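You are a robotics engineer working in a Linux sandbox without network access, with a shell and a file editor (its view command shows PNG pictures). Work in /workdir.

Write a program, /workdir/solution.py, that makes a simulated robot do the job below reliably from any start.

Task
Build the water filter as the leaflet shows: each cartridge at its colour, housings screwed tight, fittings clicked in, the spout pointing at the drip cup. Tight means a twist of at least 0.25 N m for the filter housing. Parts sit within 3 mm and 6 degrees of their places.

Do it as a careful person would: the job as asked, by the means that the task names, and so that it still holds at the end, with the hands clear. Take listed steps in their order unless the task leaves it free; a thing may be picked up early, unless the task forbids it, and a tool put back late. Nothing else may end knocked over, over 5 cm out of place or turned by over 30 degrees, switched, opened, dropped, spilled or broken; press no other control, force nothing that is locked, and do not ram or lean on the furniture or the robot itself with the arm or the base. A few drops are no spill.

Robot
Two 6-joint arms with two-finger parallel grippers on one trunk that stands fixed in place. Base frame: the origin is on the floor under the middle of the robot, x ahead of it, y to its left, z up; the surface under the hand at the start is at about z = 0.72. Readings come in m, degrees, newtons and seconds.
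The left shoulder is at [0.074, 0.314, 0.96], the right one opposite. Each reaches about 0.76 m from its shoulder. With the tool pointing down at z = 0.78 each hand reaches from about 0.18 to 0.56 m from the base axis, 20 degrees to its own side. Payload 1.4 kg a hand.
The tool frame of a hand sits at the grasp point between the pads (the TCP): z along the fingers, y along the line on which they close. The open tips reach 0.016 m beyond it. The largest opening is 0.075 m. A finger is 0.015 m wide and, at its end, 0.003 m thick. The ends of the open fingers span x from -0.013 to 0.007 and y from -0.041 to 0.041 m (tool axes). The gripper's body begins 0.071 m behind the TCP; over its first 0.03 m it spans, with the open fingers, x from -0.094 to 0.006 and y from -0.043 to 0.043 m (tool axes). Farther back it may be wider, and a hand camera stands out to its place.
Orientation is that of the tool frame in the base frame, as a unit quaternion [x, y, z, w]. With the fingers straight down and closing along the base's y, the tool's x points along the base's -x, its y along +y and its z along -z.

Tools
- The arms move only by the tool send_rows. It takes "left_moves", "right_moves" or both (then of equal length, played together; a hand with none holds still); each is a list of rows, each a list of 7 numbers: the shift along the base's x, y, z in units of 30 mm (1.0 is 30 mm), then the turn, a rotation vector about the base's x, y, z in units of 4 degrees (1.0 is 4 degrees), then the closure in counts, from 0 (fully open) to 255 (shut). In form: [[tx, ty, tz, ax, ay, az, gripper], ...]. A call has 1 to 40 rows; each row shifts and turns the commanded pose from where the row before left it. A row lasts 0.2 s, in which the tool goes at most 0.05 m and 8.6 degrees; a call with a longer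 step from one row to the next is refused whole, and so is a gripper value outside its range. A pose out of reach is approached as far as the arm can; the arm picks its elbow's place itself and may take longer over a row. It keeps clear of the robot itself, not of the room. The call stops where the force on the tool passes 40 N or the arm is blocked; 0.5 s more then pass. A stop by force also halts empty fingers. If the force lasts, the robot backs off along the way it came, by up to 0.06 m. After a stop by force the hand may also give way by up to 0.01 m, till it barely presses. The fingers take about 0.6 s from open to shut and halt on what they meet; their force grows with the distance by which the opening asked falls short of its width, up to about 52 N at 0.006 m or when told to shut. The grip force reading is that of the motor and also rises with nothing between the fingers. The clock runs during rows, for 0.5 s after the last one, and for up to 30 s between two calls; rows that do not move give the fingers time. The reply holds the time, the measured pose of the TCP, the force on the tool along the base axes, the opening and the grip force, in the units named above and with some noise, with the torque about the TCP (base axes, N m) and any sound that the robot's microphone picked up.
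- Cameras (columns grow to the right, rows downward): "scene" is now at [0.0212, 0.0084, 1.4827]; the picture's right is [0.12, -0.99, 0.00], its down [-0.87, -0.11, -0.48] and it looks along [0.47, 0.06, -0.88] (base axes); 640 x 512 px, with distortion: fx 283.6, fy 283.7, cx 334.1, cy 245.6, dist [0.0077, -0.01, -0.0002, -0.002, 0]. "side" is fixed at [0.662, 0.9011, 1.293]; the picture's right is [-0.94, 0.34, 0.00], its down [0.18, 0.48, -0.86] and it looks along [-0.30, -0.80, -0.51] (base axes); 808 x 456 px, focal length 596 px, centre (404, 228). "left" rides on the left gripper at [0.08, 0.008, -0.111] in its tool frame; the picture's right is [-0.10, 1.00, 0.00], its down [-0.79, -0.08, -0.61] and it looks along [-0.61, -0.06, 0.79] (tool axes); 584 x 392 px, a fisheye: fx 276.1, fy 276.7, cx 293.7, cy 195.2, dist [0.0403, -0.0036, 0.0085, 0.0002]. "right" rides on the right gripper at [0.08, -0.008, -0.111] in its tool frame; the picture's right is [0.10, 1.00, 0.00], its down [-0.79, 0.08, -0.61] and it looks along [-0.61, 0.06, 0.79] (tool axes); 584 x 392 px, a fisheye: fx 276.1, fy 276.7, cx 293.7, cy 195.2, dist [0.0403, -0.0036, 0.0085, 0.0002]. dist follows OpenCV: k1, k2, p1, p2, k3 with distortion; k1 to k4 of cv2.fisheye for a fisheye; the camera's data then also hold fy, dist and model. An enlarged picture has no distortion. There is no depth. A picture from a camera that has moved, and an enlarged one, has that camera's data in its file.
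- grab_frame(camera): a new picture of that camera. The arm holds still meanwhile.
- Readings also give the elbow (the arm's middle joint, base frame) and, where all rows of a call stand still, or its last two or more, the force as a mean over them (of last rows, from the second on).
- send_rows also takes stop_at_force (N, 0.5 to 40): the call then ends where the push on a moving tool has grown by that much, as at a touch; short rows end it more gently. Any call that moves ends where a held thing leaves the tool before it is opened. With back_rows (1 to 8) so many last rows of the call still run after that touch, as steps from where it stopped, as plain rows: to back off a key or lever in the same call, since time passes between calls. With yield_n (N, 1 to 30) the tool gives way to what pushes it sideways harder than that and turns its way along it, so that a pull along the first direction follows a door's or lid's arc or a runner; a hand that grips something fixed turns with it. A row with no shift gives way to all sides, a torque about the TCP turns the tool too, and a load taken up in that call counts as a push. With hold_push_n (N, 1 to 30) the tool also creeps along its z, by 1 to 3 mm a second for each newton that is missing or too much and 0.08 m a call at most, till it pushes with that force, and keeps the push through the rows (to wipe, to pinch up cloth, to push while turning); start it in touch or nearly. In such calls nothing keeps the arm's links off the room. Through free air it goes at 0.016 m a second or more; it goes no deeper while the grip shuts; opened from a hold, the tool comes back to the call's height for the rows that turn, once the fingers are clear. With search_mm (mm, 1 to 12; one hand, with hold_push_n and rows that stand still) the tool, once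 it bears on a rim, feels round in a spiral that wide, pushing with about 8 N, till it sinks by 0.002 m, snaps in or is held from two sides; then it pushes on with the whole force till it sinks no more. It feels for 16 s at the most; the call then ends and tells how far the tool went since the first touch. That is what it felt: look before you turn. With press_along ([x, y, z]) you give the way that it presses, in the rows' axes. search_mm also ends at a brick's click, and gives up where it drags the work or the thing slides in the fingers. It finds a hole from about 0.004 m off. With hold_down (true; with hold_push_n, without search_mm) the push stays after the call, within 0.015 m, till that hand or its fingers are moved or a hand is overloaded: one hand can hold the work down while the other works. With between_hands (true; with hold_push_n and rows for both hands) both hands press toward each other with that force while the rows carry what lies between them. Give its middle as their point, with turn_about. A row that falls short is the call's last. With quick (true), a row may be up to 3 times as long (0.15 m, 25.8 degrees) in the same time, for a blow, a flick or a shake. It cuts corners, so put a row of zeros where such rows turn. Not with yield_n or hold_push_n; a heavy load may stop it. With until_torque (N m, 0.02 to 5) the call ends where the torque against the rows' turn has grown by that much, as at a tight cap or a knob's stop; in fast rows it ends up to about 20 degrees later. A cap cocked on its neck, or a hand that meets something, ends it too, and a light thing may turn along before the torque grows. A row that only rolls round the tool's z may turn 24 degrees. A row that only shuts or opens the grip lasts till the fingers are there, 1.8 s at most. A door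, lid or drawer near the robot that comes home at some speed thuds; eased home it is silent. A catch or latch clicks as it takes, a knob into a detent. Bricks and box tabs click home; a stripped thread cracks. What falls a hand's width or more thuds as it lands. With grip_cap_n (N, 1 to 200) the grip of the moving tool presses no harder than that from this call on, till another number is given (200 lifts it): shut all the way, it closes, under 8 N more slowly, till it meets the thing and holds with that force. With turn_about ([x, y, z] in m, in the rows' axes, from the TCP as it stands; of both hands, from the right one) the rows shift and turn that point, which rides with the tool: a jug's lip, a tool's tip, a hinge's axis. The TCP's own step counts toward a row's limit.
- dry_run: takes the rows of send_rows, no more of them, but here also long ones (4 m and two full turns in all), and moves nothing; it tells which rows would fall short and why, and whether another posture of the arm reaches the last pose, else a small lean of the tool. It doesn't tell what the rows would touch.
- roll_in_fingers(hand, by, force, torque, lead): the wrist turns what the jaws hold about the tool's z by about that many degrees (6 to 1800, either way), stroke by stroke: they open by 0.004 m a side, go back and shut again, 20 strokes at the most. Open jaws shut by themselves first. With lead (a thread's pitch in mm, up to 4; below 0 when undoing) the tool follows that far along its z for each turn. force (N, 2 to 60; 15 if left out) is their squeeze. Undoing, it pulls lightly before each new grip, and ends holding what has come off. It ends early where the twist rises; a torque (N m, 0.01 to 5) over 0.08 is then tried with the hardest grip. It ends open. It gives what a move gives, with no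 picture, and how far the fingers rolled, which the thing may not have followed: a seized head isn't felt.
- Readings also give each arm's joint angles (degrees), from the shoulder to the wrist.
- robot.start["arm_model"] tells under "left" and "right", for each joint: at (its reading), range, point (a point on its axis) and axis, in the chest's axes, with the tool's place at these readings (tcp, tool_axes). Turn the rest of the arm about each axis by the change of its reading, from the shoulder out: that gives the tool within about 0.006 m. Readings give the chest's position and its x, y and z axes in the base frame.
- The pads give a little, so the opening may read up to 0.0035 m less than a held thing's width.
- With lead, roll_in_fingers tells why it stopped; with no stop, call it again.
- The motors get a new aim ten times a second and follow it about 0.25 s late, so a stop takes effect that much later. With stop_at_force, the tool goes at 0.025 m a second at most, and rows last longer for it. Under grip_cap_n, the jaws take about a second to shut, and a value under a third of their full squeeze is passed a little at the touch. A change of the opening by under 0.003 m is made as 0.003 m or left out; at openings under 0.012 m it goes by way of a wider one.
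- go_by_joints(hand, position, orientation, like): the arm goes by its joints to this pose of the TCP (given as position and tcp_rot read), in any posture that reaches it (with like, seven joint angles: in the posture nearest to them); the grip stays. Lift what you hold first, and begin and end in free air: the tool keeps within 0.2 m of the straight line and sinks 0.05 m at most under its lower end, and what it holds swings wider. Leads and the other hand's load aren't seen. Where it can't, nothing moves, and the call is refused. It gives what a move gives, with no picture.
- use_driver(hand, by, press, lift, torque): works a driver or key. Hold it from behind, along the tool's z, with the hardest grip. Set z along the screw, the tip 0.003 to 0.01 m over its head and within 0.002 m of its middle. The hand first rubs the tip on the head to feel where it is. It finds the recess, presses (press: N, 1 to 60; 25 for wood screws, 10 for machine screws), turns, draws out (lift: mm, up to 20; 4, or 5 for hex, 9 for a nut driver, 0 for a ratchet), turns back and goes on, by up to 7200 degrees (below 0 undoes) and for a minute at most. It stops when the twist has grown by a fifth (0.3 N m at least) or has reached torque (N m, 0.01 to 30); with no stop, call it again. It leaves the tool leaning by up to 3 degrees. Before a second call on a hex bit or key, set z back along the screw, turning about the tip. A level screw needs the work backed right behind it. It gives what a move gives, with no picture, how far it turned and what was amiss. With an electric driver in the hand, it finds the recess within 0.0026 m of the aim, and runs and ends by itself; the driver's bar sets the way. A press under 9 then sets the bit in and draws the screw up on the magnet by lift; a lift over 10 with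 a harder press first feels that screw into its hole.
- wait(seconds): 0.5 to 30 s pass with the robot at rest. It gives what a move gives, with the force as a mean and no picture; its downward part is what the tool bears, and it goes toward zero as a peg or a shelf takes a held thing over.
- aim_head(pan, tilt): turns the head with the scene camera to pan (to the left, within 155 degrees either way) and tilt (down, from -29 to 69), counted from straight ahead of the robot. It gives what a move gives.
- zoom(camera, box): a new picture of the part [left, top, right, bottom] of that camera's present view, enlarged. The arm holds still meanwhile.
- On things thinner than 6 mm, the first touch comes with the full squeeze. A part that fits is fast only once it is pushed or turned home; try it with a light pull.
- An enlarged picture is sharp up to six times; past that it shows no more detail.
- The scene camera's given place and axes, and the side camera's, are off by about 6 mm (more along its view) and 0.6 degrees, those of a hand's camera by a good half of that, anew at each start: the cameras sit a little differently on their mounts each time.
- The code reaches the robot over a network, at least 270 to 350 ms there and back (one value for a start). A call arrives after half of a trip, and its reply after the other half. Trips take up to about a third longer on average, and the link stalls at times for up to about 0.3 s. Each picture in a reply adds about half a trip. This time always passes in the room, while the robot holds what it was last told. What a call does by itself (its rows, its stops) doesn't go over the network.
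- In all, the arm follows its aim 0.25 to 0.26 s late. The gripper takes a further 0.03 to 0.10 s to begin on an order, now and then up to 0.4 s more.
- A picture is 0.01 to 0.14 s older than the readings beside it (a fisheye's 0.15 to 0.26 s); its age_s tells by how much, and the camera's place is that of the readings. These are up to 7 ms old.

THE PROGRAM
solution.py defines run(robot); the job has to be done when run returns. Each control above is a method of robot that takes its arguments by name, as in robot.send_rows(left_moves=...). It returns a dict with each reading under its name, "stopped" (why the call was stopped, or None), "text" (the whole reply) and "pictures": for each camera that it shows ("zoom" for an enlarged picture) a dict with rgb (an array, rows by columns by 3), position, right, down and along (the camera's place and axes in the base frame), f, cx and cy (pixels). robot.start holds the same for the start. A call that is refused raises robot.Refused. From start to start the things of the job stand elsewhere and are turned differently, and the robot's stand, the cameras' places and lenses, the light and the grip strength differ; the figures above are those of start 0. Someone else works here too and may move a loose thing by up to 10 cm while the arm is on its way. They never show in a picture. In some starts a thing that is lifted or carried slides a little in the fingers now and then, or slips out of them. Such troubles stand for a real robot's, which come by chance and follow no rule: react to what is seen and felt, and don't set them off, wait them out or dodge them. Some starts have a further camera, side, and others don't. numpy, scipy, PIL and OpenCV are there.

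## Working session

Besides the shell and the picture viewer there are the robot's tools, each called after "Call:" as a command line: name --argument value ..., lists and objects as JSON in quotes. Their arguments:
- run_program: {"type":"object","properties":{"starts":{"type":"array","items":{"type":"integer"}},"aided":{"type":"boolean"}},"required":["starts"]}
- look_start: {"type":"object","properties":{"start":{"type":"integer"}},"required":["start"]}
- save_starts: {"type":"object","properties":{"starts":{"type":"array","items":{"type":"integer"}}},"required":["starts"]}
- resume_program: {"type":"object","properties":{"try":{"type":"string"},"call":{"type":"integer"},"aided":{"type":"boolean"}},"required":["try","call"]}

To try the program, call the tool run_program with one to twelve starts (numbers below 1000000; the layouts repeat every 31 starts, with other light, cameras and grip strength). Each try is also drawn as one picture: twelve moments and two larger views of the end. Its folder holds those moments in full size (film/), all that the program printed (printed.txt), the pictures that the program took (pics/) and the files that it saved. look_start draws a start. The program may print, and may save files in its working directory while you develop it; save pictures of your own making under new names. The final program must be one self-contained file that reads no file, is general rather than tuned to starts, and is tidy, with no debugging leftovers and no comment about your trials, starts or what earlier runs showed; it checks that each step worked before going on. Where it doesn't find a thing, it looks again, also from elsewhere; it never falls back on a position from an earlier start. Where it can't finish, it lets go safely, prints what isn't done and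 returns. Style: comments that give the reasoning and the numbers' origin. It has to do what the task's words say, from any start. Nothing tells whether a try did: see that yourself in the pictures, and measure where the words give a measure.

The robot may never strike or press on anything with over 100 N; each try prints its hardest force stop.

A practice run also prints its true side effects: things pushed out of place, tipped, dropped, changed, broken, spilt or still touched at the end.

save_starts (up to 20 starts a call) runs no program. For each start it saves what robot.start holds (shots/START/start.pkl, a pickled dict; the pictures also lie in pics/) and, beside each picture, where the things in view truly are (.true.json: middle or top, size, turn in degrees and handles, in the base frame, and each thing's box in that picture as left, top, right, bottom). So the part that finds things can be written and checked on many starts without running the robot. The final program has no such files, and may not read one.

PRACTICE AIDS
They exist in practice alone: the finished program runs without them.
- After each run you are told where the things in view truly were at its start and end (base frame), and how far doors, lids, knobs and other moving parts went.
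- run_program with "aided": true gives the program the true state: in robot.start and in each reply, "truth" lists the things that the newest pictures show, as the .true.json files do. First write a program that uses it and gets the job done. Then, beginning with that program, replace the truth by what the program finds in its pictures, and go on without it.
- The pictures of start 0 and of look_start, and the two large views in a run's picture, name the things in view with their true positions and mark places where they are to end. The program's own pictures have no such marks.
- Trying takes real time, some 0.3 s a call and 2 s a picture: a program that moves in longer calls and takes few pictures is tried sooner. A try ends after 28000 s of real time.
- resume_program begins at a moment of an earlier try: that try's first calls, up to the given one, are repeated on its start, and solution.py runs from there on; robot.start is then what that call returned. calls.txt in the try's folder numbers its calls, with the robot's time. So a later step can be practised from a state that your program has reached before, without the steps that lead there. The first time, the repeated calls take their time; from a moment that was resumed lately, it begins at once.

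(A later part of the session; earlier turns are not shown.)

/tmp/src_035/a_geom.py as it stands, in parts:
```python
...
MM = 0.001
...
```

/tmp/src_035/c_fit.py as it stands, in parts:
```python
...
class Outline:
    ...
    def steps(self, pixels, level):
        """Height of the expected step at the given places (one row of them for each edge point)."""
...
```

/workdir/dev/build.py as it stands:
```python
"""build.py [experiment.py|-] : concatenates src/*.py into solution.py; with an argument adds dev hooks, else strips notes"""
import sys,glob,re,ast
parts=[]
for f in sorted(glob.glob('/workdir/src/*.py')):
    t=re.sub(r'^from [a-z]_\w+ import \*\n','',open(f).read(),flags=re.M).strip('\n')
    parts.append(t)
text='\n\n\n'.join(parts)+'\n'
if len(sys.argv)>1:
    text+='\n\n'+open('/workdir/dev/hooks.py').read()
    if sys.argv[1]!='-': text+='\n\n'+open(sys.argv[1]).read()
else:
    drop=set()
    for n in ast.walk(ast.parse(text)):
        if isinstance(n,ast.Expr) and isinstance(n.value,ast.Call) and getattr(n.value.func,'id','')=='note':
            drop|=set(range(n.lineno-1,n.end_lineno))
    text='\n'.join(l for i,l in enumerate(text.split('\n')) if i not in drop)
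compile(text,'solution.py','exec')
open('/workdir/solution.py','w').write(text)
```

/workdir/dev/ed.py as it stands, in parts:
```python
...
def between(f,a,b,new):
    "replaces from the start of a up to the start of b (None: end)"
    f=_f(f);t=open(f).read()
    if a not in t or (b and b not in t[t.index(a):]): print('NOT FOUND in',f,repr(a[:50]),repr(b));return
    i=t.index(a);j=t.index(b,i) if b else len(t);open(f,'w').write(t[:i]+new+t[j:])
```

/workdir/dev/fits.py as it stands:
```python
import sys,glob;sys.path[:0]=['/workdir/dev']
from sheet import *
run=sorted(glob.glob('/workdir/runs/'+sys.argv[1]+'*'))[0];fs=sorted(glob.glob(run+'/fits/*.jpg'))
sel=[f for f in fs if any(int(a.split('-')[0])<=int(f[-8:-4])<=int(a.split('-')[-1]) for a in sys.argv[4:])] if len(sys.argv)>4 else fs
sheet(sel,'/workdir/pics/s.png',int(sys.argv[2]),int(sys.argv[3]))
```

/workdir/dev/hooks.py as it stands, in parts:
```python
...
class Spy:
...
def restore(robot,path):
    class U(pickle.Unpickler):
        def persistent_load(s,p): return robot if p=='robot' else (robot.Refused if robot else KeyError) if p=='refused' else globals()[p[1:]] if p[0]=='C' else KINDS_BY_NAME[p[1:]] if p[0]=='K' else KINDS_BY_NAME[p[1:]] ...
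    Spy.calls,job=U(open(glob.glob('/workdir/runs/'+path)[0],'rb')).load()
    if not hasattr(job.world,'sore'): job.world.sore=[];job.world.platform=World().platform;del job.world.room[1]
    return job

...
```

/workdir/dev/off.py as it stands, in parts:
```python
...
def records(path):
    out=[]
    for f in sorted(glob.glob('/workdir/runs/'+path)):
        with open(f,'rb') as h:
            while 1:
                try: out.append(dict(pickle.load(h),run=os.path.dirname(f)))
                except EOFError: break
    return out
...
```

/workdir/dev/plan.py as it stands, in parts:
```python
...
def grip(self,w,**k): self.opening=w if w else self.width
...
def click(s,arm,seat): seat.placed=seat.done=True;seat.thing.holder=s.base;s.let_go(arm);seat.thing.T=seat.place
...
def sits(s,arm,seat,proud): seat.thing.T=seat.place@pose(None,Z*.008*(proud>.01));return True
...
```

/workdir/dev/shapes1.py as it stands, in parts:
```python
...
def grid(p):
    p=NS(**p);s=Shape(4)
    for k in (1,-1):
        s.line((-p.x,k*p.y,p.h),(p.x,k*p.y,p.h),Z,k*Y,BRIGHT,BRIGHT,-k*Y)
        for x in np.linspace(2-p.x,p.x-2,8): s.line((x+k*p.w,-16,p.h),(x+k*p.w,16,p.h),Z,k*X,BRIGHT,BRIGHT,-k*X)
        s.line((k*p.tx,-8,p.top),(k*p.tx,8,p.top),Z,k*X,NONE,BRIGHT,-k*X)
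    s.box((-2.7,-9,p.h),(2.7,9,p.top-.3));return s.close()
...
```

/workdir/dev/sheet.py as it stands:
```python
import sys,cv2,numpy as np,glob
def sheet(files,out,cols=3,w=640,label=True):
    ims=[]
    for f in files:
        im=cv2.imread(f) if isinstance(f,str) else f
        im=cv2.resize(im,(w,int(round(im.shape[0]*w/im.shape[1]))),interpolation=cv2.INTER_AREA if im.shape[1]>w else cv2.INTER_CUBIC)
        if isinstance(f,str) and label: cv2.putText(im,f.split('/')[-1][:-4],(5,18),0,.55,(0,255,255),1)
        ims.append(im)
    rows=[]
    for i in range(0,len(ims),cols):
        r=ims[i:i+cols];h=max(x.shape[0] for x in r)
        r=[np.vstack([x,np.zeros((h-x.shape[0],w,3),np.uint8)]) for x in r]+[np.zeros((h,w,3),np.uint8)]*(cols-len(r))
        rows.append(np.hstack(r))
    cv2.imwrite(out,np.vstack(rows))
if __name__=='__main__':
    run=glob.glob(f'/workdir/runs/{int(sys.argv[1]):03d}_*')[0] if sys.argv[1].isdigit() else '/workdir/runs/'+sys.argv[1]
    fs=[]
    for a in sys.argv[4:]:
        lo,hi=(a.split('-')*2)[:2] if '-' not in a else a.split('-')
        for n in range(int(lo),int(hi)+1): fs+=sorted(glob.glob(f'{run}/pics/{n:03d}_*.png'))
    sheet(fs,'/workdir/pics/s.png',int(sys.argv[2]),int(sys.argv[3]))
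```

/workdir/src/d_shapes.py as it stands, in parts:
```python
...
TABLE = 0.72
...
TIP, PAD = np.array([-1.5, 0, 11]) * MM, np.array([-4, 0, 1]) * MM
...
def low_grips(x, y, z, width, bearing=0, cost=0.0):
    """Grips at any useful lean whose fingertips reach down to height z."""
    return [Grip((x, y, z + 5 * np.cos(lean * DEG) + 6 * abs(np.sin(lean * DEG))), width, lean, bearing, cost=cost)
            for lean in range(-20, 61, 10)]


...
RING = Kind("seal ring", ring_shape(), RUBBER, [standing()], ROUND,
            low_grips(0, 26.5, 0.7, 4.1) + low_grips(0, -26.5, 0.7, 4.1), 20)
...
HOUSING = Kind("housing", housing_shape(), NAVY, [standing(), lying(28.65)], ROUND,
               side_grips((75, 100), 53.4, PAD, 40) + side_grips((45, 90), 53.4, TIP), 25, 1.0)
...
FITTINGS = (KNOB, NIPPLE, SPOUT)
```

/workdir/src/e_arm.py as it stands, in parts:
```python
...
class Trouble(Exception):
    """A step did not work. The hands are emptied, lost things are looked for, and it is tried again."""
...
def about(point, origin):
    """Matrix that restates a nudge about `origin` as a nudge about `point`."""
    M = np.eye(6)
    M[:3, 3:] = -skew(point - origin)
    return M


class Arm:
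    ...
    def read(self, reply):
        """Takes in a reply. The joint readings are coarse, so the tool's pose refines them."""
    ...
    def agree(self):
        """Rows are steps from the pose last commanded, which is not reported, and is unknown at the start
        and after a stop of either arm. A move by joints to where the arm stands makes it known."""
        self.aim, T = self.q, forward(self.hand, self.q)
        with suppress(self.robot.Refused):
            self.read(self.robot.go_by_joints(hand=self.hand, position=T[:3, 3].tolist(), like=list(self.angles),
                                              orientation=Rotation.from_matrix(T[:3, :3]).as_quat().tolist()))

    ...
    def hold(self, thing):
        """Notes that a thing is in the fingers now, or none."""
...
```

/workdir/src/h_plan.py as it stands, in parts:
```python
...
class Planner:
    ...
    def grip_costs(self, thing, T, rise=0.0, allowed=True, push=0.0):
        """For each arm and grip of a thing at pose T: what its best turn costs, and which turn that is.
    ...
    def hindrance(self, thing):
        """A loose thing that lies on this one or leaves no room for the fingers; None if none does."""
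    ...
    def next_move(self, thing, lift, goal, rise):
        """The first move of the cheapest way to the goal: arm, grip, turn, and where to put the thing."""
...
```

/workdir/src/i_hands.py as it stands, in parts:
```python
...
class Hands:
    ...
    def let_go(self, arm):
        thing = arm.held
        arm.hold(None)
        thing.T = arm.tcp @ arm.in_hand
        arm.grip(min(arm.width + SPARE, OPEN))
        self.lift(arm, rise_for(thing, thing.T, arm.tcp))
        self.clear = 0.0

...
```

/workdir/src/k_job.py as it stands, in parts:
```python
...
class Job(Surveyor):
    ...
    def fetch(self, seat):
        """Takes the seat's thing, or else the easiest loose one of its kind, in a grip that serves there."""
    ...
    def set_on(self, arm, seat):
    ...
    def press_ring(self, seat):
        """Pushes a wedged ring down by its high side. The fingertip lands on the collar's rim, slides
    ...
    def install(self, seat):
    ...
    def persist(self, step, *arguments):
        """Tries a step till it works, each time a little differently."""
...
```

```bash
cd /workdir && python3 - <<'E'
import glob,cv2,numpy as np
F=sorted(glob.glob('runs/037_start42/pics/*zoom.png'));print(F[-11:])
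I=[cv2.resize(cv2.imread(f),(390,390),interpolation=cv2.INTER_AREA) for f in F[-11:]];I+=[I[0]*0]*(12-len(I))
cv2.imwrite('pics/s.png',np.vstack([np.hstack(I[k:k+4]) for k in (0,4,8)]))
E
```

```text
['runs/037_start42/pics/192_zoom.png', 'runs/037_start42/pics/197_zoom.png', 'runs/037_start42/pics/201_zoom.png', 'runs/037_start42/pics/204_zoom.png', 'runs/037_start42/pics/206_zoom.png', 'runs/037_start42/pics/209_zoom.png', 'runs/037_start42/pics/213_zoom.png', 'runs/037_start42/pics/221_zoom.png', 'runs/037_start42/pics/223_zoom.png', 'runs/037_start42/pics/226_zoom.png', 'runs/037_start42/pics/228_zoom.png']
```

View /workdir/pics/s.png

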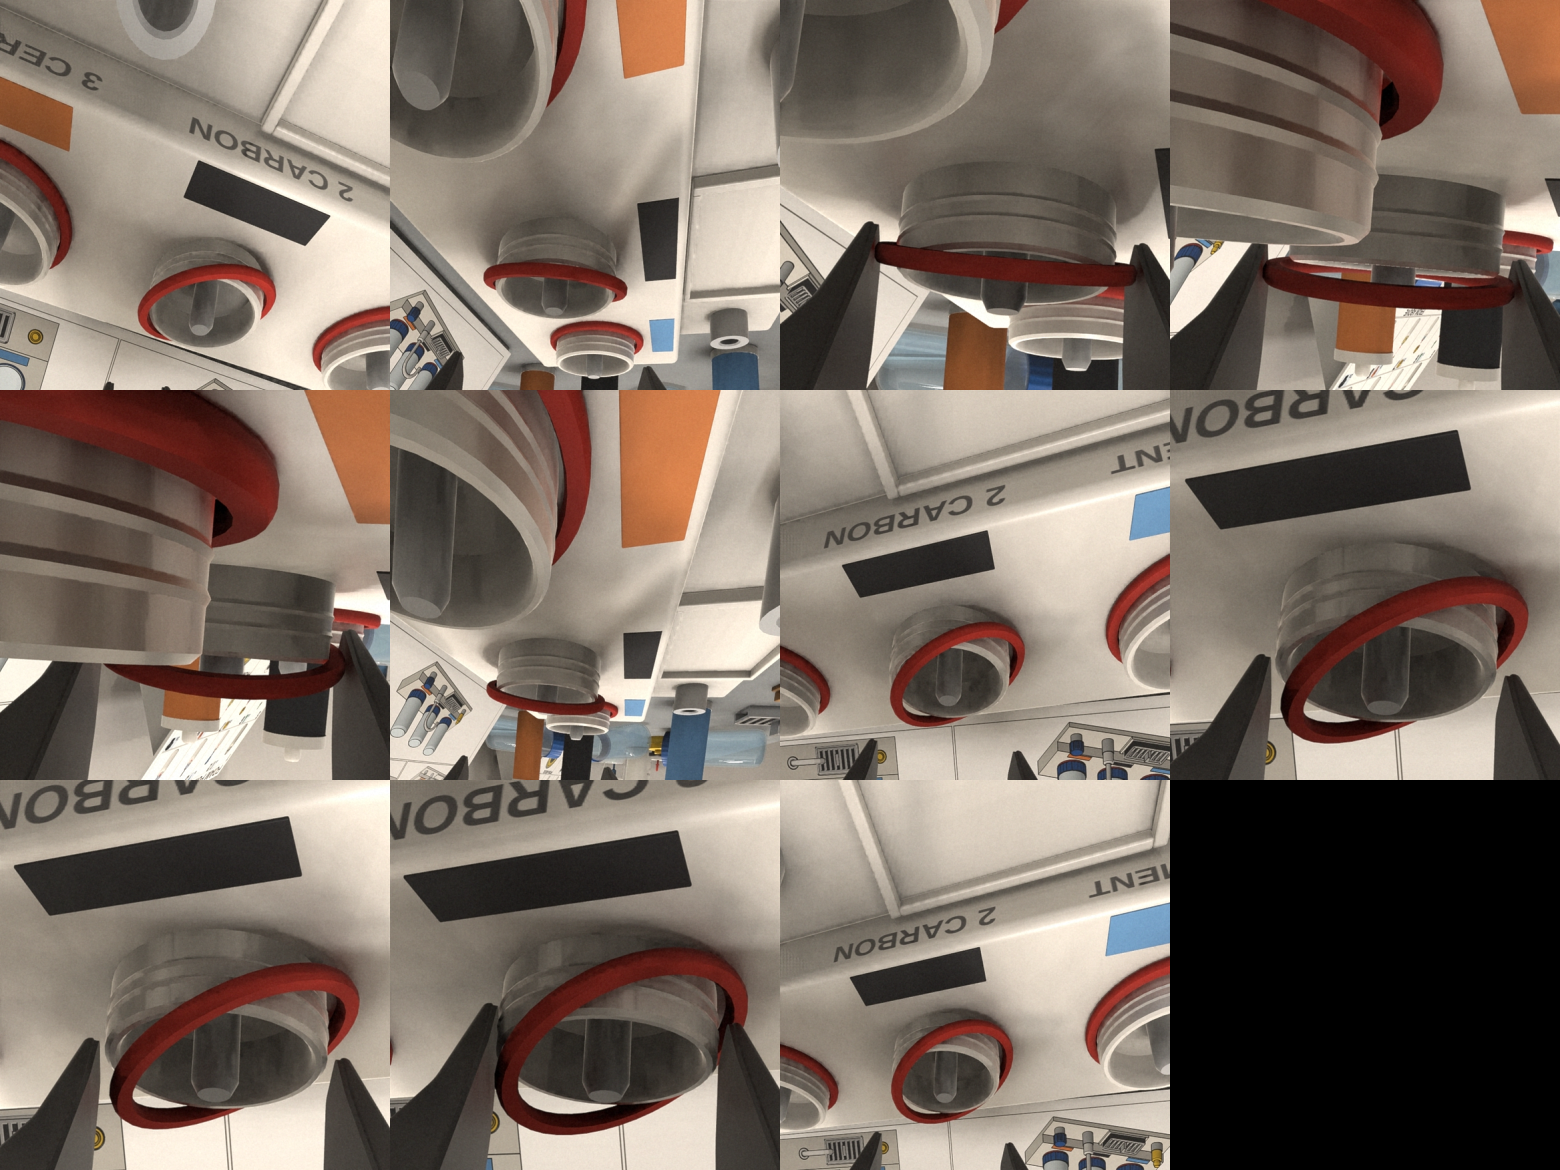

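```bash
cd /workdir && ./e <<'E'
sub('d','''    """cost: how ill it suits the final placing; infinite if it only serves to move the thing about."""

    def __init__(self, point, width, lean, bearing=0, anchor=TIP, cost=0.0, roll=0):''','''    """cost: how ill it suits the final placing; infinite if it only serves to move the thing about.
    gentle: the thing gives, so the fingers must not shut all the way."""

    def __init__(self, point, width, lean, bearing=0, anchor=TIP, cost=0.0, roll=0, gentle=False):''')
sub('d',"self.width, self.cost = width * MM, cost","self.width, self.cost, self.gentle = width * MM, cost, gentle")
sub('d','''def low_grips(x, y, z, width, bearing=0, cost=0.0):''','''def low_grips(x, y, z, width, **options):''')
sub('d',"width, lean, bearing, cost=cost)\n            for lean in range(-20, 61, 10)]","width, lean, **options)\n            for lean in range(-20, 61, 10)]")
sub('d',"low_grips(37.5, 0, 8, 3.2, 90, 0.3) + low_grips(-37.5, 0, 8, 3.2, 90, 0.3)","low_grips(37.5, 0, 8, 3.2, bearing=90, cost=0.3) + low_grips(-37.5, 0, 8, 3.2, bearing=90, cost=0.3)")
sub('d',"low_grips(0, 0, 15, 5.9, 90)","low_grips(0, 0, 15, 5.9, bearing=90)")
sub('d',"# A ring squashes at the lightest squeeze across it, so it is taken by its wall.","# A ring has to stay round, so it is taken by its wall; across only where a collar bars that.")
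sub('d',"low_grips(0, 26.5, 0.7, 4.1) + low_grips(0, -26.5, 0.7, 4.1), 20)","low_grips(0, 26.5, 0.7, 4.1) + low_grips(0, -26.5, 0.7, 4.1)\n            + low_grips(0, 0, -1, 57, cost=np.inf, gentle=True), 20)")
sub('i',"""        arm.grip(0, grip_cap_n=thing.kind.squeeze)
""","""        arm.grip((grip.width - 3 * MM) * grip.gentle, grip_cap_n=2 if grip.gentle else thing.kind.squeeze)
""")
between('k',"    def press_ring(self, seat):","    # ---- screwing",'''    def install(self, seat):
        """Puts a thing on its seat. One that did not sit the last time is taken off and put on anew."""
        arm = self.fetch(seat)
        seat.thing = arm.held
        self.set_on(arm, seat)
        if seat.kind in FITTINGS:
            return self.click(arm, seat)
        self.let_go(arm)
        seat.thing.holder = self.base
        if not self.sits(arm, seat, seat.proud):
            raise Trouble("it does not sit as it should")
        seat.placed, seat.done, seat.thing.lost = True, seat.kind is not HOUSING, False

''')
E
cat > exp_ring.py <<'E'
def run(robot):
    robot=Spy(robot);job=restore(robot,'035_start42/ck/0214.pkl');Spy.calls=0
    for a in job.arms.values(): a.read(robot.start);a.hold(None)
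    arm=job.active=job.arms['right'];arm.agree();job.clear=0
    job.persist(job.advance)
    print(open('notes.txt').read())
E
python3 dev/build.py exp_ring.py; python3 - <<'E'
import sys;sys.path[:0]=['/workdir/dev']
from off import *
job=restore(None,'035_start42/ck/0214.pkl');seat=next(s for s in job.steps[0] if not s.done);t=seat.thing
print(job.planner.grip_costs(t,t.T,.04)[0].round(1));print(job.planner.hindrance(t));job.planner.next_move(t,.04,seat.release_place,.03)
E
```

```text
[[inf inf inf inf inf inf inf inf inf inf inf inf inf inf inf inf inf inf 0.4 0.9 0.4 0.6 0.8 0.9 0.8 1.5 0.9]
 [inf inf inf inf inf inf inf inf inf inf inf inf inf inf inf inf inf inf inf inf inf inf inf 0.9 0.3 0.8 0.6]]
None
stops seal ring 10 inf -9999 -1
stops seal ring 10 inf -9999 -1
target True [0.49 0.02 0.77] 13 34Traceback (most recent call last):
  File "<stdin>", line 4, in <module>
  File "solution.py", line 1691, in next_move
    return *self.easiest(thing, first, turns), target
            ~~~~~~~~~~~~^^^^^^^^^^^^^^^^^^^^^
  File "solution.py", line 1638, in easiest
    raise Trouble("no grip serves for the " + thing.kind.name)
off.Trouble: no grip serves for the seal ring
```

```bash
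cd /workdir && sed -i 's/low_grips(0, 0, -1, 57,/low_grips(0, 0, 0.4, 57,/' src/d_shapes.py && python3 dev/build.py exp_ring.py; python3 - <<'E'
import sys;sys.path[:0]=['/workdir/dev']
from off import *
job=restore(None,'035_start42/ck/0214.pkl');seat=next(s for s in job.steps[0] if not s.done);t=seat.thing
job.planner.next_move(t,.04,seat.release_place,.03)
E
```

```text
stops seal ring 11 6.044445582168858 1 12
target False [ 0.54 -0.4   0.72] 13 34
PLAN seal ring 1.804812328420521 right 24 17
```

Call:
resume_program --try "035_start42" --call 159

```text
start 42: the program ran to its end; ended at 410 s after 39 calls; force stops 0; side effects: none; picture: runs/038_start42/film.png
truly, at the start (base frame, m): water filter base middle [0.463, 0.017, 0.75], turned -90.0 degrees; seal ring middle [0.321, 0.141, 0.734], turned -99.0 degrees; sediment cartridge middle [0.394, 0.23, 0.777], turned -38.0 degrees; spacer disc middle [0.405, -0.195, 0.725], turned -79.0 degrees; seal ring middle [0.306, 0.054, 0.734], turned -99.0 degrees; carbon cartridge middle [0.514, 0.249, 0.777], turned 21.0 degrees; spacer disc middle [0.508, -0.215, 0.725], turned -167.0 degrees; seal ring middle [0.292, -0.033, 0.734], turned -99.0 degrees; ceramic cartridge middle [0.584, 0.264, 0.777], turned 152.0 degrees; spacer disc middle [0.561, -0.304, 0.725], turned 168.0 degrees; drip cup middle [0.307, -0.162, 0.73], turned -92.0 degrees; drip grid middle [0.305, 0.255, 0.733], turned 178.0 degrees; filter housing middle [0.334, 0.381, 0.748], turned -158.0 degrees; filter housing middle [0.479, 0.38, 0.748], turned -130.0 degrees; filter housing middle [0.628, 0.362, 0.748], turned -40.0 degrees; inlet nipple middle [0.517, -0.303, 0.732], turned -120.0 degrees
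truly, at the end (base frame, m): water filter base middle [0.463, 0.017, 0.75], turned -90.0 degrees; seal ring middle [0.492, 0.106, 0.758], turned 153.0 degrees; sediment cartridge middle [0.394, 0.23, 0.777], turned -38.0 degrees; spacer disc middle [0.405, -0.195, 0.725], turned -79.0 degrees; seal ring middle [0.493, 0.017, 0.758], turned 114.0 degrees; carbon cartridge middle [0.514, 0.249, 0.777], turned 21.0 degrees; spacer disc middle [0.508, -0.215, 0.725], turned -167.0 degrees; seal ring middle [0.492, -0.071, 0.758], turned -139.0 degrees; ceramic cartridge middle [0.584, 0.264, 0.777], turned 152.0 degrees; spacer disc middle [0.561, -0.304, 0.725], turned 168.0 degrees; drip cup middle [0.307, -0.162, 0.73], turned -92.0 degrees; drip grid middle [0.305, 0.255, 0.733], turned 178.0 degrees; filter housing middle [0.334, 0.381, 0.748], turned -158.0 degrees; filter housing middle [0.479, 0.38, 0.748], turned -130.0 degrees; filter housing middle [0.628, 0.362, 0.748], turned -40.0 degrees; inlet nipple middle [0.517, -0.303, 0.732], turned -120.0 degrees
#1 326s CHECKPOINT install seal ring 0 cpu 0
#2 328s stops seal ring 11 5.23 1 12
#2 328s target False [ 0.54 -0.4   0.72] 13 34
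#2 328s PLAN seal ring 1.14 right 23 14
#5 332s loose sup 0.79 n 89 sh 0.65 [ 0.23  1.78 -0.02 -2.37  1.11 -0.38] 1.0 []
#6 336s land [-0.37 -0.06  0.82]
#7 339s down [-0.62  0.15 -2.71]
#8 342s down [1.67 0.61 3.89]
#9 345s down [-1.01  1.45 -0.48]
#10 347s grip 55.3 19.4 [ 0.15  1.86  1.88  0.1  -0.12 -0.1 ]
#11 349s REPLY stopped in row 5 (right hand): the held thing left the tool; the commanded pose is now the measured one [[0.01, 0.05, 0.02]] {"right joints allow a turn about the tool's z of": [130.0, -110.0]}
#12 350s TROUBLE advance stopped in row 5 (right hand): the held thing left the tool; the commanded pose is now the measured one
#18 362s among seal ring 0.94 [0.49 0.02 0.77] -90.13 [(0.94, -90)]
#18 362s target True [0.49 0.02 0.77] 39 34
#18 362s PLAN seal ring 0.62 right 16 14
#21 369s loose sup 0.93 n 74 sh 0.61 [  0.     1.   -13.79  -5.79   6.03  -5.96] 1.0 []
#22 373s land [ 1.73  0.54 -1.25]
#23 376s down [2.66 1.82 2.08]
#24 379s down [-0.75  0.34  2.02]
#25 381s grip 2.8 21.4 [ 0.63  0.92  2.87  0.17 -0.27  0.07]
#27 385s held sup 0.97 n 94 sh 0.85 [-1.09 -1.35  1.28  0.2  -1.    0.47]
#29 389s held sup 0.99 n 94 sh 0.85 [ 0.07  0.09 -0.07 -0.06 -0.04 -0.01]
#30 389s base sup 0.91 n 233 sh 0.54 [-0.54 -0.91  0.23 -0.11  0.2  -0.11]
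#31 393s land [1.59 1.7  1.84]
#32 396s land [-0.89 -1.49 -0.86]
#33 398s land [-0.28 -0.56 -1.77]
#34 398s held sup 0.95 n 95 sh 0.85 [-0.23  0.   -0.16 -0.2  -0.05  0.01]
#35 398s base sup 0.89 n 185 sh 0.44 [ 0.3  -0.29 -0.17 -0.05 -0.04 -0.03]
#36 405s at [ 1.06  0.62 16.31]
#39 409s base sup 0.92 n 197 sh 0.44 [-0.68  0.33 -0.28  0.03 -0.01  0.11]
#39 409s seated seal ring 0.93 45 [0.79 1.39 0.03] [-0.11  0.6 ] 0.0
```

```bash
cd /workdir && python3 - <<'E'
import sys;sys.path[:0]=['/workdir/dev']
from off import *
np.set_printoptions(precision=1,suppress=True,linewidth=200)
for s in (5,6,7,10,14,42):
    last={};out={}
    for m in records('035_start%d/moves.pkl'%s):
        o=m['opening']/MM;p=last.get(m['hand'],75);last[m['hand']]=o
        if m['who']=='grip':
            for a in (18.1,50,59.5,68):
                if abs(o-a)<1.9 and abs(p-o)>3: out.setdefault((m['hand'][0],a,'open' if o>p else 'close'),[]).append(o-a)
    print(s,' '.join('%s%g%s:%.1f±%.1f'%(*k,np.mean(v),np.std(v)) for k,v in sorted(out.items())))
E
python3 dev/fits.py 038_start42 4 380 5 21 27 39 2>&1 | tail -1
```

```text
5 l18.1close:-0.6±0.3 l18.1open:0.1±0.1 l50open:0.4±0.1 l68open:-0.2±0.4 r18.1close:0.1±0.5 r18.1open:-0.6±0.2 r50open:-0.1±0.1 r59.5open:0.2±0.2 r68open:-0.0±0.3
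6 l18.1close:-0.3±0.6 l18.1open:-0.6±0.5 l50open:0.2±0.2 l59.5open:-0.1±0.0 l68open:-0.2±0.3 r18.1close:0.4±0.5 r18.1open:-0.3±0.0 r50open:0.0±0.0 r59.5open:0.1±0.3 r68open:-0.0±0.4
7 l18.1close:-0.6±0.3 l18.1open:0.1±0.8 l50open:0.3±0.1 l68open:0.0±0.4 r18.1close:0.0±0.7 r18.1open:-0.6±0.0 r50close:1.2±0.0 r50open:-0.2±0.2 r59.5open:0.1±0.4 r68open:0.1±0.3
10 l18.1close:-0.1±0.0 l18.1open:0.8±0.9 l50open:0.2±0.0 l59.5open:-0.3±0.0 l68open:-0.2±0.3 r18.1close:0.6±0.2 r18.1open:-0.1±0.4 r50open:0.1±0.1 r59.5open:-0.3±0.2 r68open:-0.1±0.3
14 l18.1close:-0.1±0.6 l18.1open:-0.1±0.9 l50open:-0.4±0.2 l68open:-0.2±0.4 r18.1close:0.6±0.0 r18.1open:0.4±0.0 r50open:0.3±0.1 r59.5open:0.0±0.3 r68open:-0.1±0.3
42 l18.1close:0.2±0.0 l18.1open:0.5±0.0 r18.1close:0.4±0.0 r18.1open:-0.0±0.2
```

```bash
cd /workdir && ./e <<'E'
sub('d',"low_grips(0, 0, 0.4, 57,","low_grips(0, 0, -1.7, 57,")
sub('i',"arm.grip((grip.width - 3 * MM) * grip.gentle, grip_cap_n=2 if grip.gentle else thing.kind.squeeze)","arm.grip(grip.width - 1.4 * MM if grip.gentle else 0, grip_cap_n=thing.kind.squeeze)")
sub('h',"""        rests = []
        for _ in range(spots):
            spot = grid[np.argmax(room)] * [1, 1, 0] + Z * TABLE
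""","""        rests, level = [], TABLE + 2 * MM * (thing.kind is RING)    # fingertips may reach below a ring
        for _ in range(spots):
            spot = grid[np.argmax(room)] * [1, 1, 0] + Z * level
""")
E
python3 dev/build.py exp_ring.py; ./n 035_start40 81 120 'find|among' | cut -c1-140 | head -30; grep -B7 "not seen in the fingers" runs/035_start40/notes.txt | cut -c1-140 | tail -26
```

```text
#81 CHECKPOINT order_seats cpu 81
#81 CHECKPOINT install seal ring -88 cpu 81
#81 PLAN seal ring 0.69 right 1 1 True [ 0.42 -0.14  0.77]
#84 loose 1.00 n 101 [0.2 -0.3 -0.2 -0.1 0.1 0] 1.0
#85 land [-1.6 -1.3 -2.2]
#86 down [-0.8 -0.1 1.4]
#87 down [-0.5 0 1.1]
#88 grip 2.7 50.9 [-0.6 -0.2 1.1 0.1 0 -0.2]
#89 REPLY stopped in row 3 (right hand): the held thing left the tool
#90 TROUBLE advance stopped in row 3 (right hand): the held thing left the tool
#230 381s CHECKPOINT install seal ring 0 cpu 98
#230 381s PLAN seal ring 0.7 right 1 0 True [ 0.42 -0.05  0.77]
#233 386s loose sup 1.00 n 103 sh 0.76 [ 1.11 -1.51  0.11  0.06  0.34 -0.  ] 1.0
#234 390s land [1.59 1.14 1.1 ]
#235 394s down [-0.71 -0.71  0.45]
#236 395s grip 0.0 26.7 [-0.59  0.48  1.96  0.24  0.07 -0.08]
#238 399s held sup 1.00 n 103 sh 0.78 [  0.35   0.77 -39.9    0.15   0.02   0.04]
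#238 399s TROUBLE advance it is not seen in the fingers
--
#244 409s find seal ring 0.95 [0.28 0.04 0.73] [ 0.02 -0.    1.  ]
#244 409s PLAN seal ring 0.81 right 1 1 True [ 0.42 -0.14  0.77]
#247 414s loose sup 1.00 n 103 sh 0.78 [-0.79 -0.52  0.    0.02  0.27 -0.  ] 1.0
#248 418s land [1.3  1.42 0.82]
#249 421s down [-0.55 -0.09  0.92]
#250 423s grip 0.0 29.4 [-0.69  0.67  2.    0.17  0.18 -0.05]
#252 427s held sup 1.00 n 108 sh 0.82 [ -1.63  -1.88 -43.66  -0.28   0.54  -0.12]
#252 427s TROUBLE advance it is not seen in the fingers
--
#704 1544s PLAN housing 0.62 left 57 18 False [0.52 0.16 0.75]
#707 1550s loose sup 0.68 n 151 sh 1.00 [-0.96 -0.51  1.24  0.11 -0.21 -0.26] 0.74
#708 1553s land [-0.12  0.52 -0.08]
#709 1557s down [ 3.86 -0.52  1.69]
#710 1560s down [2.08 0.39 0.17]
#711 1562s grip 53.7 23.7 [ 1.57  0.43  0.05 -0.05 -0.09 -0.17]
#713 1565s held sup 0.85 n 31 sh 0.58 [ 7.    2.61 -2.63 -7.83 11.48 -2.1 ]
#713 1565s TROUBLE advance it is not seen in the fingers
```

Call:
resume_program --try "035_start42" --call 159

```text
start 42: the program ran to its end; ended at 696 s after 187 calls; force stops 0; side effects: none; picture: runs/039_start42/film.png
truly, at the start (base frame, m): water filter base middle [0.463, 0.017, 0.75], turned -90.0 degrees; seal ring middle [0.321, 0.141, 0.734], turned -99.0 degrees; sediment cartridge middle [0.394, 0.23, 0.777], turned -38.0 degrees; spacer disc middle [0.405, -0.195, 0.725], turned -79.0 degrees; seal ring middle [0.306, 0.054, 0.734], turned -99.0 degrees; carbon cartridge middle [0.514, 0.249, 0.777], turned 21.0 degrees; spacer disc middle [0.508, -0.215, 0.725], turned -167.0 degrees; seal ring middle [0.292, -0.033, 0.734], turned -99.0 degrees; ceramic cartridge middle [0.584, 0.264, 0.777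], turned 152.0 degrees; spacer disc middle [0.561, -0.304, 0.725], turned 168.0 degrees; drip cup middle [0.307, -0.162, 0.73], turned -92.0 degrees; drip grid middle [0.305, 0.255, 0.733], turned 178.0 degrees; filter housing middle [0.334, 0.381, 0.748], turned -158.0 degrees; filter housing middle [0.479, 0.38, 0.748], turned -130.0 degrees; filter housing middle [0.628, 0.362, 0.748], turned -40.0 degrees; inlet nipple middle [0.517, -0.303, 0.732], turned -120.0 degrees
truly, at the end (base frame, m): water filter base middle [0.463, 0.017, 0.75], turned -90.0 degrees; seal ring middle [0.492, 0.106, 0.758], turned 153.0 degrees; sediment cartridge middle [0.394, 0.23, 0.777], turned -38.0 degrees; spacer disc middle [0.405, -0.195, 0.725], turned -79.0 degrees; seal ring middle [0.493, 0.018, 0.758], turned -169.0 degrees; carbon cartridge middle [0.514, 0.249, 0.777], turned 21.0 degrees; spacer disc middle [0.508, -0.215, 0.725], turned -167.0 degrees; seal ring middle [0.492, -0.071, 0.758], turned -139.0 degrees; ceramic cartridge middle [0.584, 0.264, 0.777], turned 152.0 degrees; spacer disc middle [0.561, -0.304, 0.725], turned 168.0 degrees; drip cup middle [0.307, -0.162, 0.73], turned -92.0 degrees; drip grid middle [0.305, 0.255, 0.733], turned 178.0 degrees; filter housing middle [0.334, 0.381, 0.748], turned -158.0 degrees; filter housing middle [0.479, 0.38, 0.748], turned -130.0 degrees; filter housing middle [0.628, 0.362, 0.748], turned -40.0 degrees; inlet nipple middle [0.517, -0.303, 0.732], turned -120.0 degrees
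19  0.11]
#132 575s land [ 0.76 -0.51  1.62]
#133 575s held sup 0.97 n 66 sh 0.85 [ 0.08  0.02  0.02 -0.07 -0.06  0.  ]
#134 575s base sup 0.83 n 218 sh 0.56 [ 0.49  0.2   0.03  0.03 -0.13  0.06]
#135 581s at [-1.95 -1.4  14.58]
#138 586s base sup 0.88 n 201 sh 0.46 [-0.69 -0.19 -0.15  0.01  0.08 -0.01]
#138 586s seated seal ring 0.8 121 [-1.19 -4.42 12.87] [  0.08 -26.84] 0.02
#138 586s TROUBLE advance it does not sit as it should
#138 586s target True [0.49 0.02 0.77] 47 34
#138 586s PLAN seal ring 0.97 left 10 12
#141 590s loose sup 0.85 n 113 sh 0.86 [-1.11 -1.08 -0.05 -0.24  0.56 -0.91] 1.0 []
#142 594s land [-2.24  0.87 -0.13]
#143 598s down [-1.33  1.25 -0.24]
#144 600s down [-0.91 -0.13 -1.54]
#145 602s grip 4.1 20.7 [-0.03  1.08  0.16  0.54 -0.25 -0.09]
#147 606s held sup 0.97 n 97 sh 0.71 [-1.73  0.55  2.08 -3.96 10.14 -2.34]
#149 613s held sup 0.94 n 96 sh 0.71 [ 0.11  0.14  0.12  0.19 -0.24  0.01]
#150 613s base sup 0.75 n 176 sh 0.34 [ 0.42  1.33  0.14  0.27 -0.14 -0.2 ]
#151 617s land [-3.09  1.88 -3.95]
#152 620s land [-0.42  1.94 -0.94]
#153 623s land [-4.59  3.81 -6.42]
#155 627s land [-3.73  3.26 -5.84]
#156 627s held sup 1.00 n 96 sh 0.71 [ 0.38 -0.14  2.05 -2.09 -3.49 -0.15]
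#157 627s base sup 0.71 n 117 sh 0.24 [-1.38  0.43 -0.39  0.09  0.18 -0.02]
#157 627s TROUBLE advance the pose is out of reach
#158 627s held sup 1.00 n 96 sh 0.71 [-0.06 -0.05 -0.2  -0.01 -0.03 -0.01]
#161 638s held sup 1.00 n 96 sh 0.71 [ 0.02  0.03 -0.35 -0.06 -0.2  -0.01]
#162 642s land [1.2  1.2  0.82]
#166 650s loose sup 1.00 n 125 sh 0.92 [ 0.57  0.08 -2.04  0.1  -0.13 -0.01] 1.0 []
#166 650s target True [0.49 0.02 0.77] 15 34
#166 650s PLAN seal ring 1.32 left 4 35
#170 658s loose sup 0.98 n 136 sh 1.00 [-0.22 -2.06 -0.34  0.03 -0.28  0.  ] 1.0 []
#171 662s land [ 0.71  0.46 -0.21]
#172 666s down [0.09 1.12 0.83]
#173 668s grip 2.9 21.4 [ 0.21  1.13  0.78  0.07 -0.09 -0.03]
#175 671s held sup 0.99 n 100 sh 0.73 [-2.61  4.09 -0.12  0.8  -0.24 -0.22]
#179 681s held sup 0.90 n 101 sh 0.74 [ 0.14 -0.05 -0.51  0.36  0.1   0.02]
#180 681s base sup 0.95 n 309 sh 0.61 [ 1.72 -1.18  0.02 -0.19 -0.25  0.19]
#181 685s land [0.39 0.49 0.53]
#182 685s held sup 0.88 n 101 sh 0.74 [ 0.16 -0.05 -0.27  0.27 -0.    0.03]
#183 685s base sup 0.93 n 258 sh 0.51 [ 0.28  0.02  0.04  0.01 -0.11  0.04]
#184 691s at [-0.88  0.83 13.43]
#187 696s base sup 0.95 n 218 sh 0.42 [-0.43 -0.42 -0.2  -0.06  0.1  -0.12]
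#187 696s seated seal ring 0.93 44 [-0.43  0.4  -0.86] [-0.12  1.07] 0.0
```

```bash
cd /workdir; ls; wc -l src/*; cat exp_ring.py; ./n 039_start42 0 140 | cut -c1-190 | head -150
```

```text
dev
e
exp.py
exp_ring.py
kin0.py
lay.py
n
pics
runs
shots
solution.py
src
start0
    89 src/a_geom.py
    96 src/b_kin.py
   360 src/c_fit.py
   309 src/d_shapes.py
   336 src/e_arm.py
   199 src/f_world.py
   183 src/g_find.py
   119 src/h_plan.py
   269 src/i_hands.py
   164 src/j_survey.py
   409 src/k_job.py
  2533 total
def run(robot):
    robot=Spy(robot);job=restore(robot,'035_start42/ck/0214.pkl');Spy.calls=0
    for a in job.arms.values(): a.read(robot.start);a.hold(None)
    arm=job.active=job.arms['right'];arm.agree();job.clear=0
    job.persist(job.advance)
    print(open('notes.txt').read())
#1 CHECKPOINT install seal ring 0 cpu 1
#2 stops seal ring 11 4.9 1 12
#2 target False [0.5 -0.4 0.7] 13 34
#2 PLAN seal ring 1.19 right 23 14
#5 loose 0.80 n 88 [0.2 1.9 0 -2.4 1.1 -0.4] 1.0 []
#6 land [0 0.7 4]
#7 down [-0.1 -0.8 -3.1]
#8 down [0.5 -1 -0.9]
#9 grip 56.0 3.2 [1.1 0.8 3.7 0.3 0.1 0]
#10 REPLY stopped in row 6 (right hand): the held thing left the tool
#11 TROUBLE advance stopped in row 6 (right hand): the held thing left the tool
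#59 target True [0.5 0 0.8] 21 34
#59 PLAN seal ring 0.73 right 16 11
#64 loose 0.78 n 86 [-0.5 -0.7 -1.4 0.1 -0.1 0] 1.0 []
#65 land [0.7 -0.5 -1.5]
#66 down [0.2 0.4 -0.9]
#67 grip 5.2 20.5 [-0.1 1.1 -0.2 0.2 0.1 -0.2]
#69 held 0.97 n 90 [-1.7 0.7 3 2.7 -2.9 0.2]
#71 held 0.96 n 90 [0 0.1 0.1 0 -0.1 0]
#72 base 0.93 n 212 [-0.5 -0.6 0.5 -0.1 0.2 -0.2]
#73 land [1.5 -0.7 -0.3]
#74 land [0.1 0.7 0.9]
#75 held 0.97 n 89 [0.1 0 -0.1 0 0 0]
#76 base 0.95 n 164 [-0.6 0.5 -0.2 0 -0.1 0.1]
#77 at [-0.3 0.6 16.8]
#80 base 0.86 n 183 [0.1 0.3 0 0.1 -0.1 0.1]
#80 seated seal ring 0.96 96 [-0.3 1.1 10.8] [-18.8 -0.3] -0.05
#80 TROUBLE advance it does not sit as it should
#80 target True [0.5 0 0.8] 27 34
#80 PLAN seal ring 0.76 left 15 12
#85 loose 0.80 n 91 [0.7 0.2 -0.5 0.2 0 0.1] 1.0 []
#86 land [-1.1 1.9 -0.5]
#87 down [-1.4 0.1 -0.4]
#88 grip 2.8 21.0 [-0.3 0.3 0.8 0 -0.3 0]
#90 held 0.97 n 105 [-1.2 -0.6 0.6 -0.6 -0.3 0.2]
#93 held 0.99 n 106 [-0.2 0.3 0.1 0.1 -0.1 0]
#94 base 0.89 n 298 [0.4 -1.1 0.1 0 0 -0.1]
#95 land [-0.5 -1.2 1.1]
#96 held 0.98 n 106 [-0.1 0.2 0.1 0 -0.1 0]
#97 base 0.89 n 271 [0.3 0 -0.2 0 0 0]
#98 at [3.1 -1.1 15.5]
#101 base 0.83 n 351 [-0.4 0.2 0.3 0.1 -0.1 0]
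#101 seated seal ring 0.93 82 [1.8 1.1 9.8] [18.7 -7.2] 1.28
#101 TROUBLE advance it does not sit as it should
#101 target True [0.5 0 0.8] 34 34
#101 PLAN seal ring 0.95 right 5 11
#106 loose 0.86 n 95 [-0.8 1.5 -0.1 0.3 -0.1 0.1] 1.0 []
#107 land [-0.4 1.4 0.6]
#108 down [0.7 0.7 1.6]
#109 down [-0.7 0.6 -1.4]
#110 grip 7.4 23.3 [-0.3 -0.2 -1.5 -0.3 -0.1 0.2]
#110 TROUBLE advance the fingers did not close on it
#116 target True [0.5 0 0.8] 32 34
#116 PLAN seal ring 0.88 left 7 7
#121 loose 0.85 n 87 [1.3 0.6 0.1 -0.8 0.1 -0.6] 1.0 []
#122 land [1.6 -0.2 0.5]
#123 down [-1.7 0.2 -0.9]
#124 down [-1.3 0.9 -1.7]
#125 grip 6.2 20.8 [-1.6 -0.2 -1.7 -0.8 0.2 0.6]
#127 held 0.92 n 62 [-0.9 0 -4.5 6.6 5.9 2.1]
#130 held 0.98 n 66 [4.9 1.5 0.1 -0.2 -0.1 0.1]
#131 base 0.81 n 245 [0.4 0.1 0 -0.1 0.2 0.1]
#132 land [0.8 -0.5 1.6]
#133 held 0.97 n 66 [0.1 0 0 -0.1 -0.1 0]
#134 base 0.83 n 218 [0.5 0.2 0 0 -0.1 0.1]
#135 at [-1.9 -1.4 14.6]
#138 base 0.88 n 201 [-0.7 -0.2 -0.1 0 0.1 0]
#138 seated seal ring 0.8 121 [-1.2 -4.4 12.9] [0.1 -26.8] 0.02
#138 TROUBLE advance it does not sit as it should
#138 target True [0.5 0 0.8] 47 34
#138 PLAN seal ring 0.97 left 10 12
```

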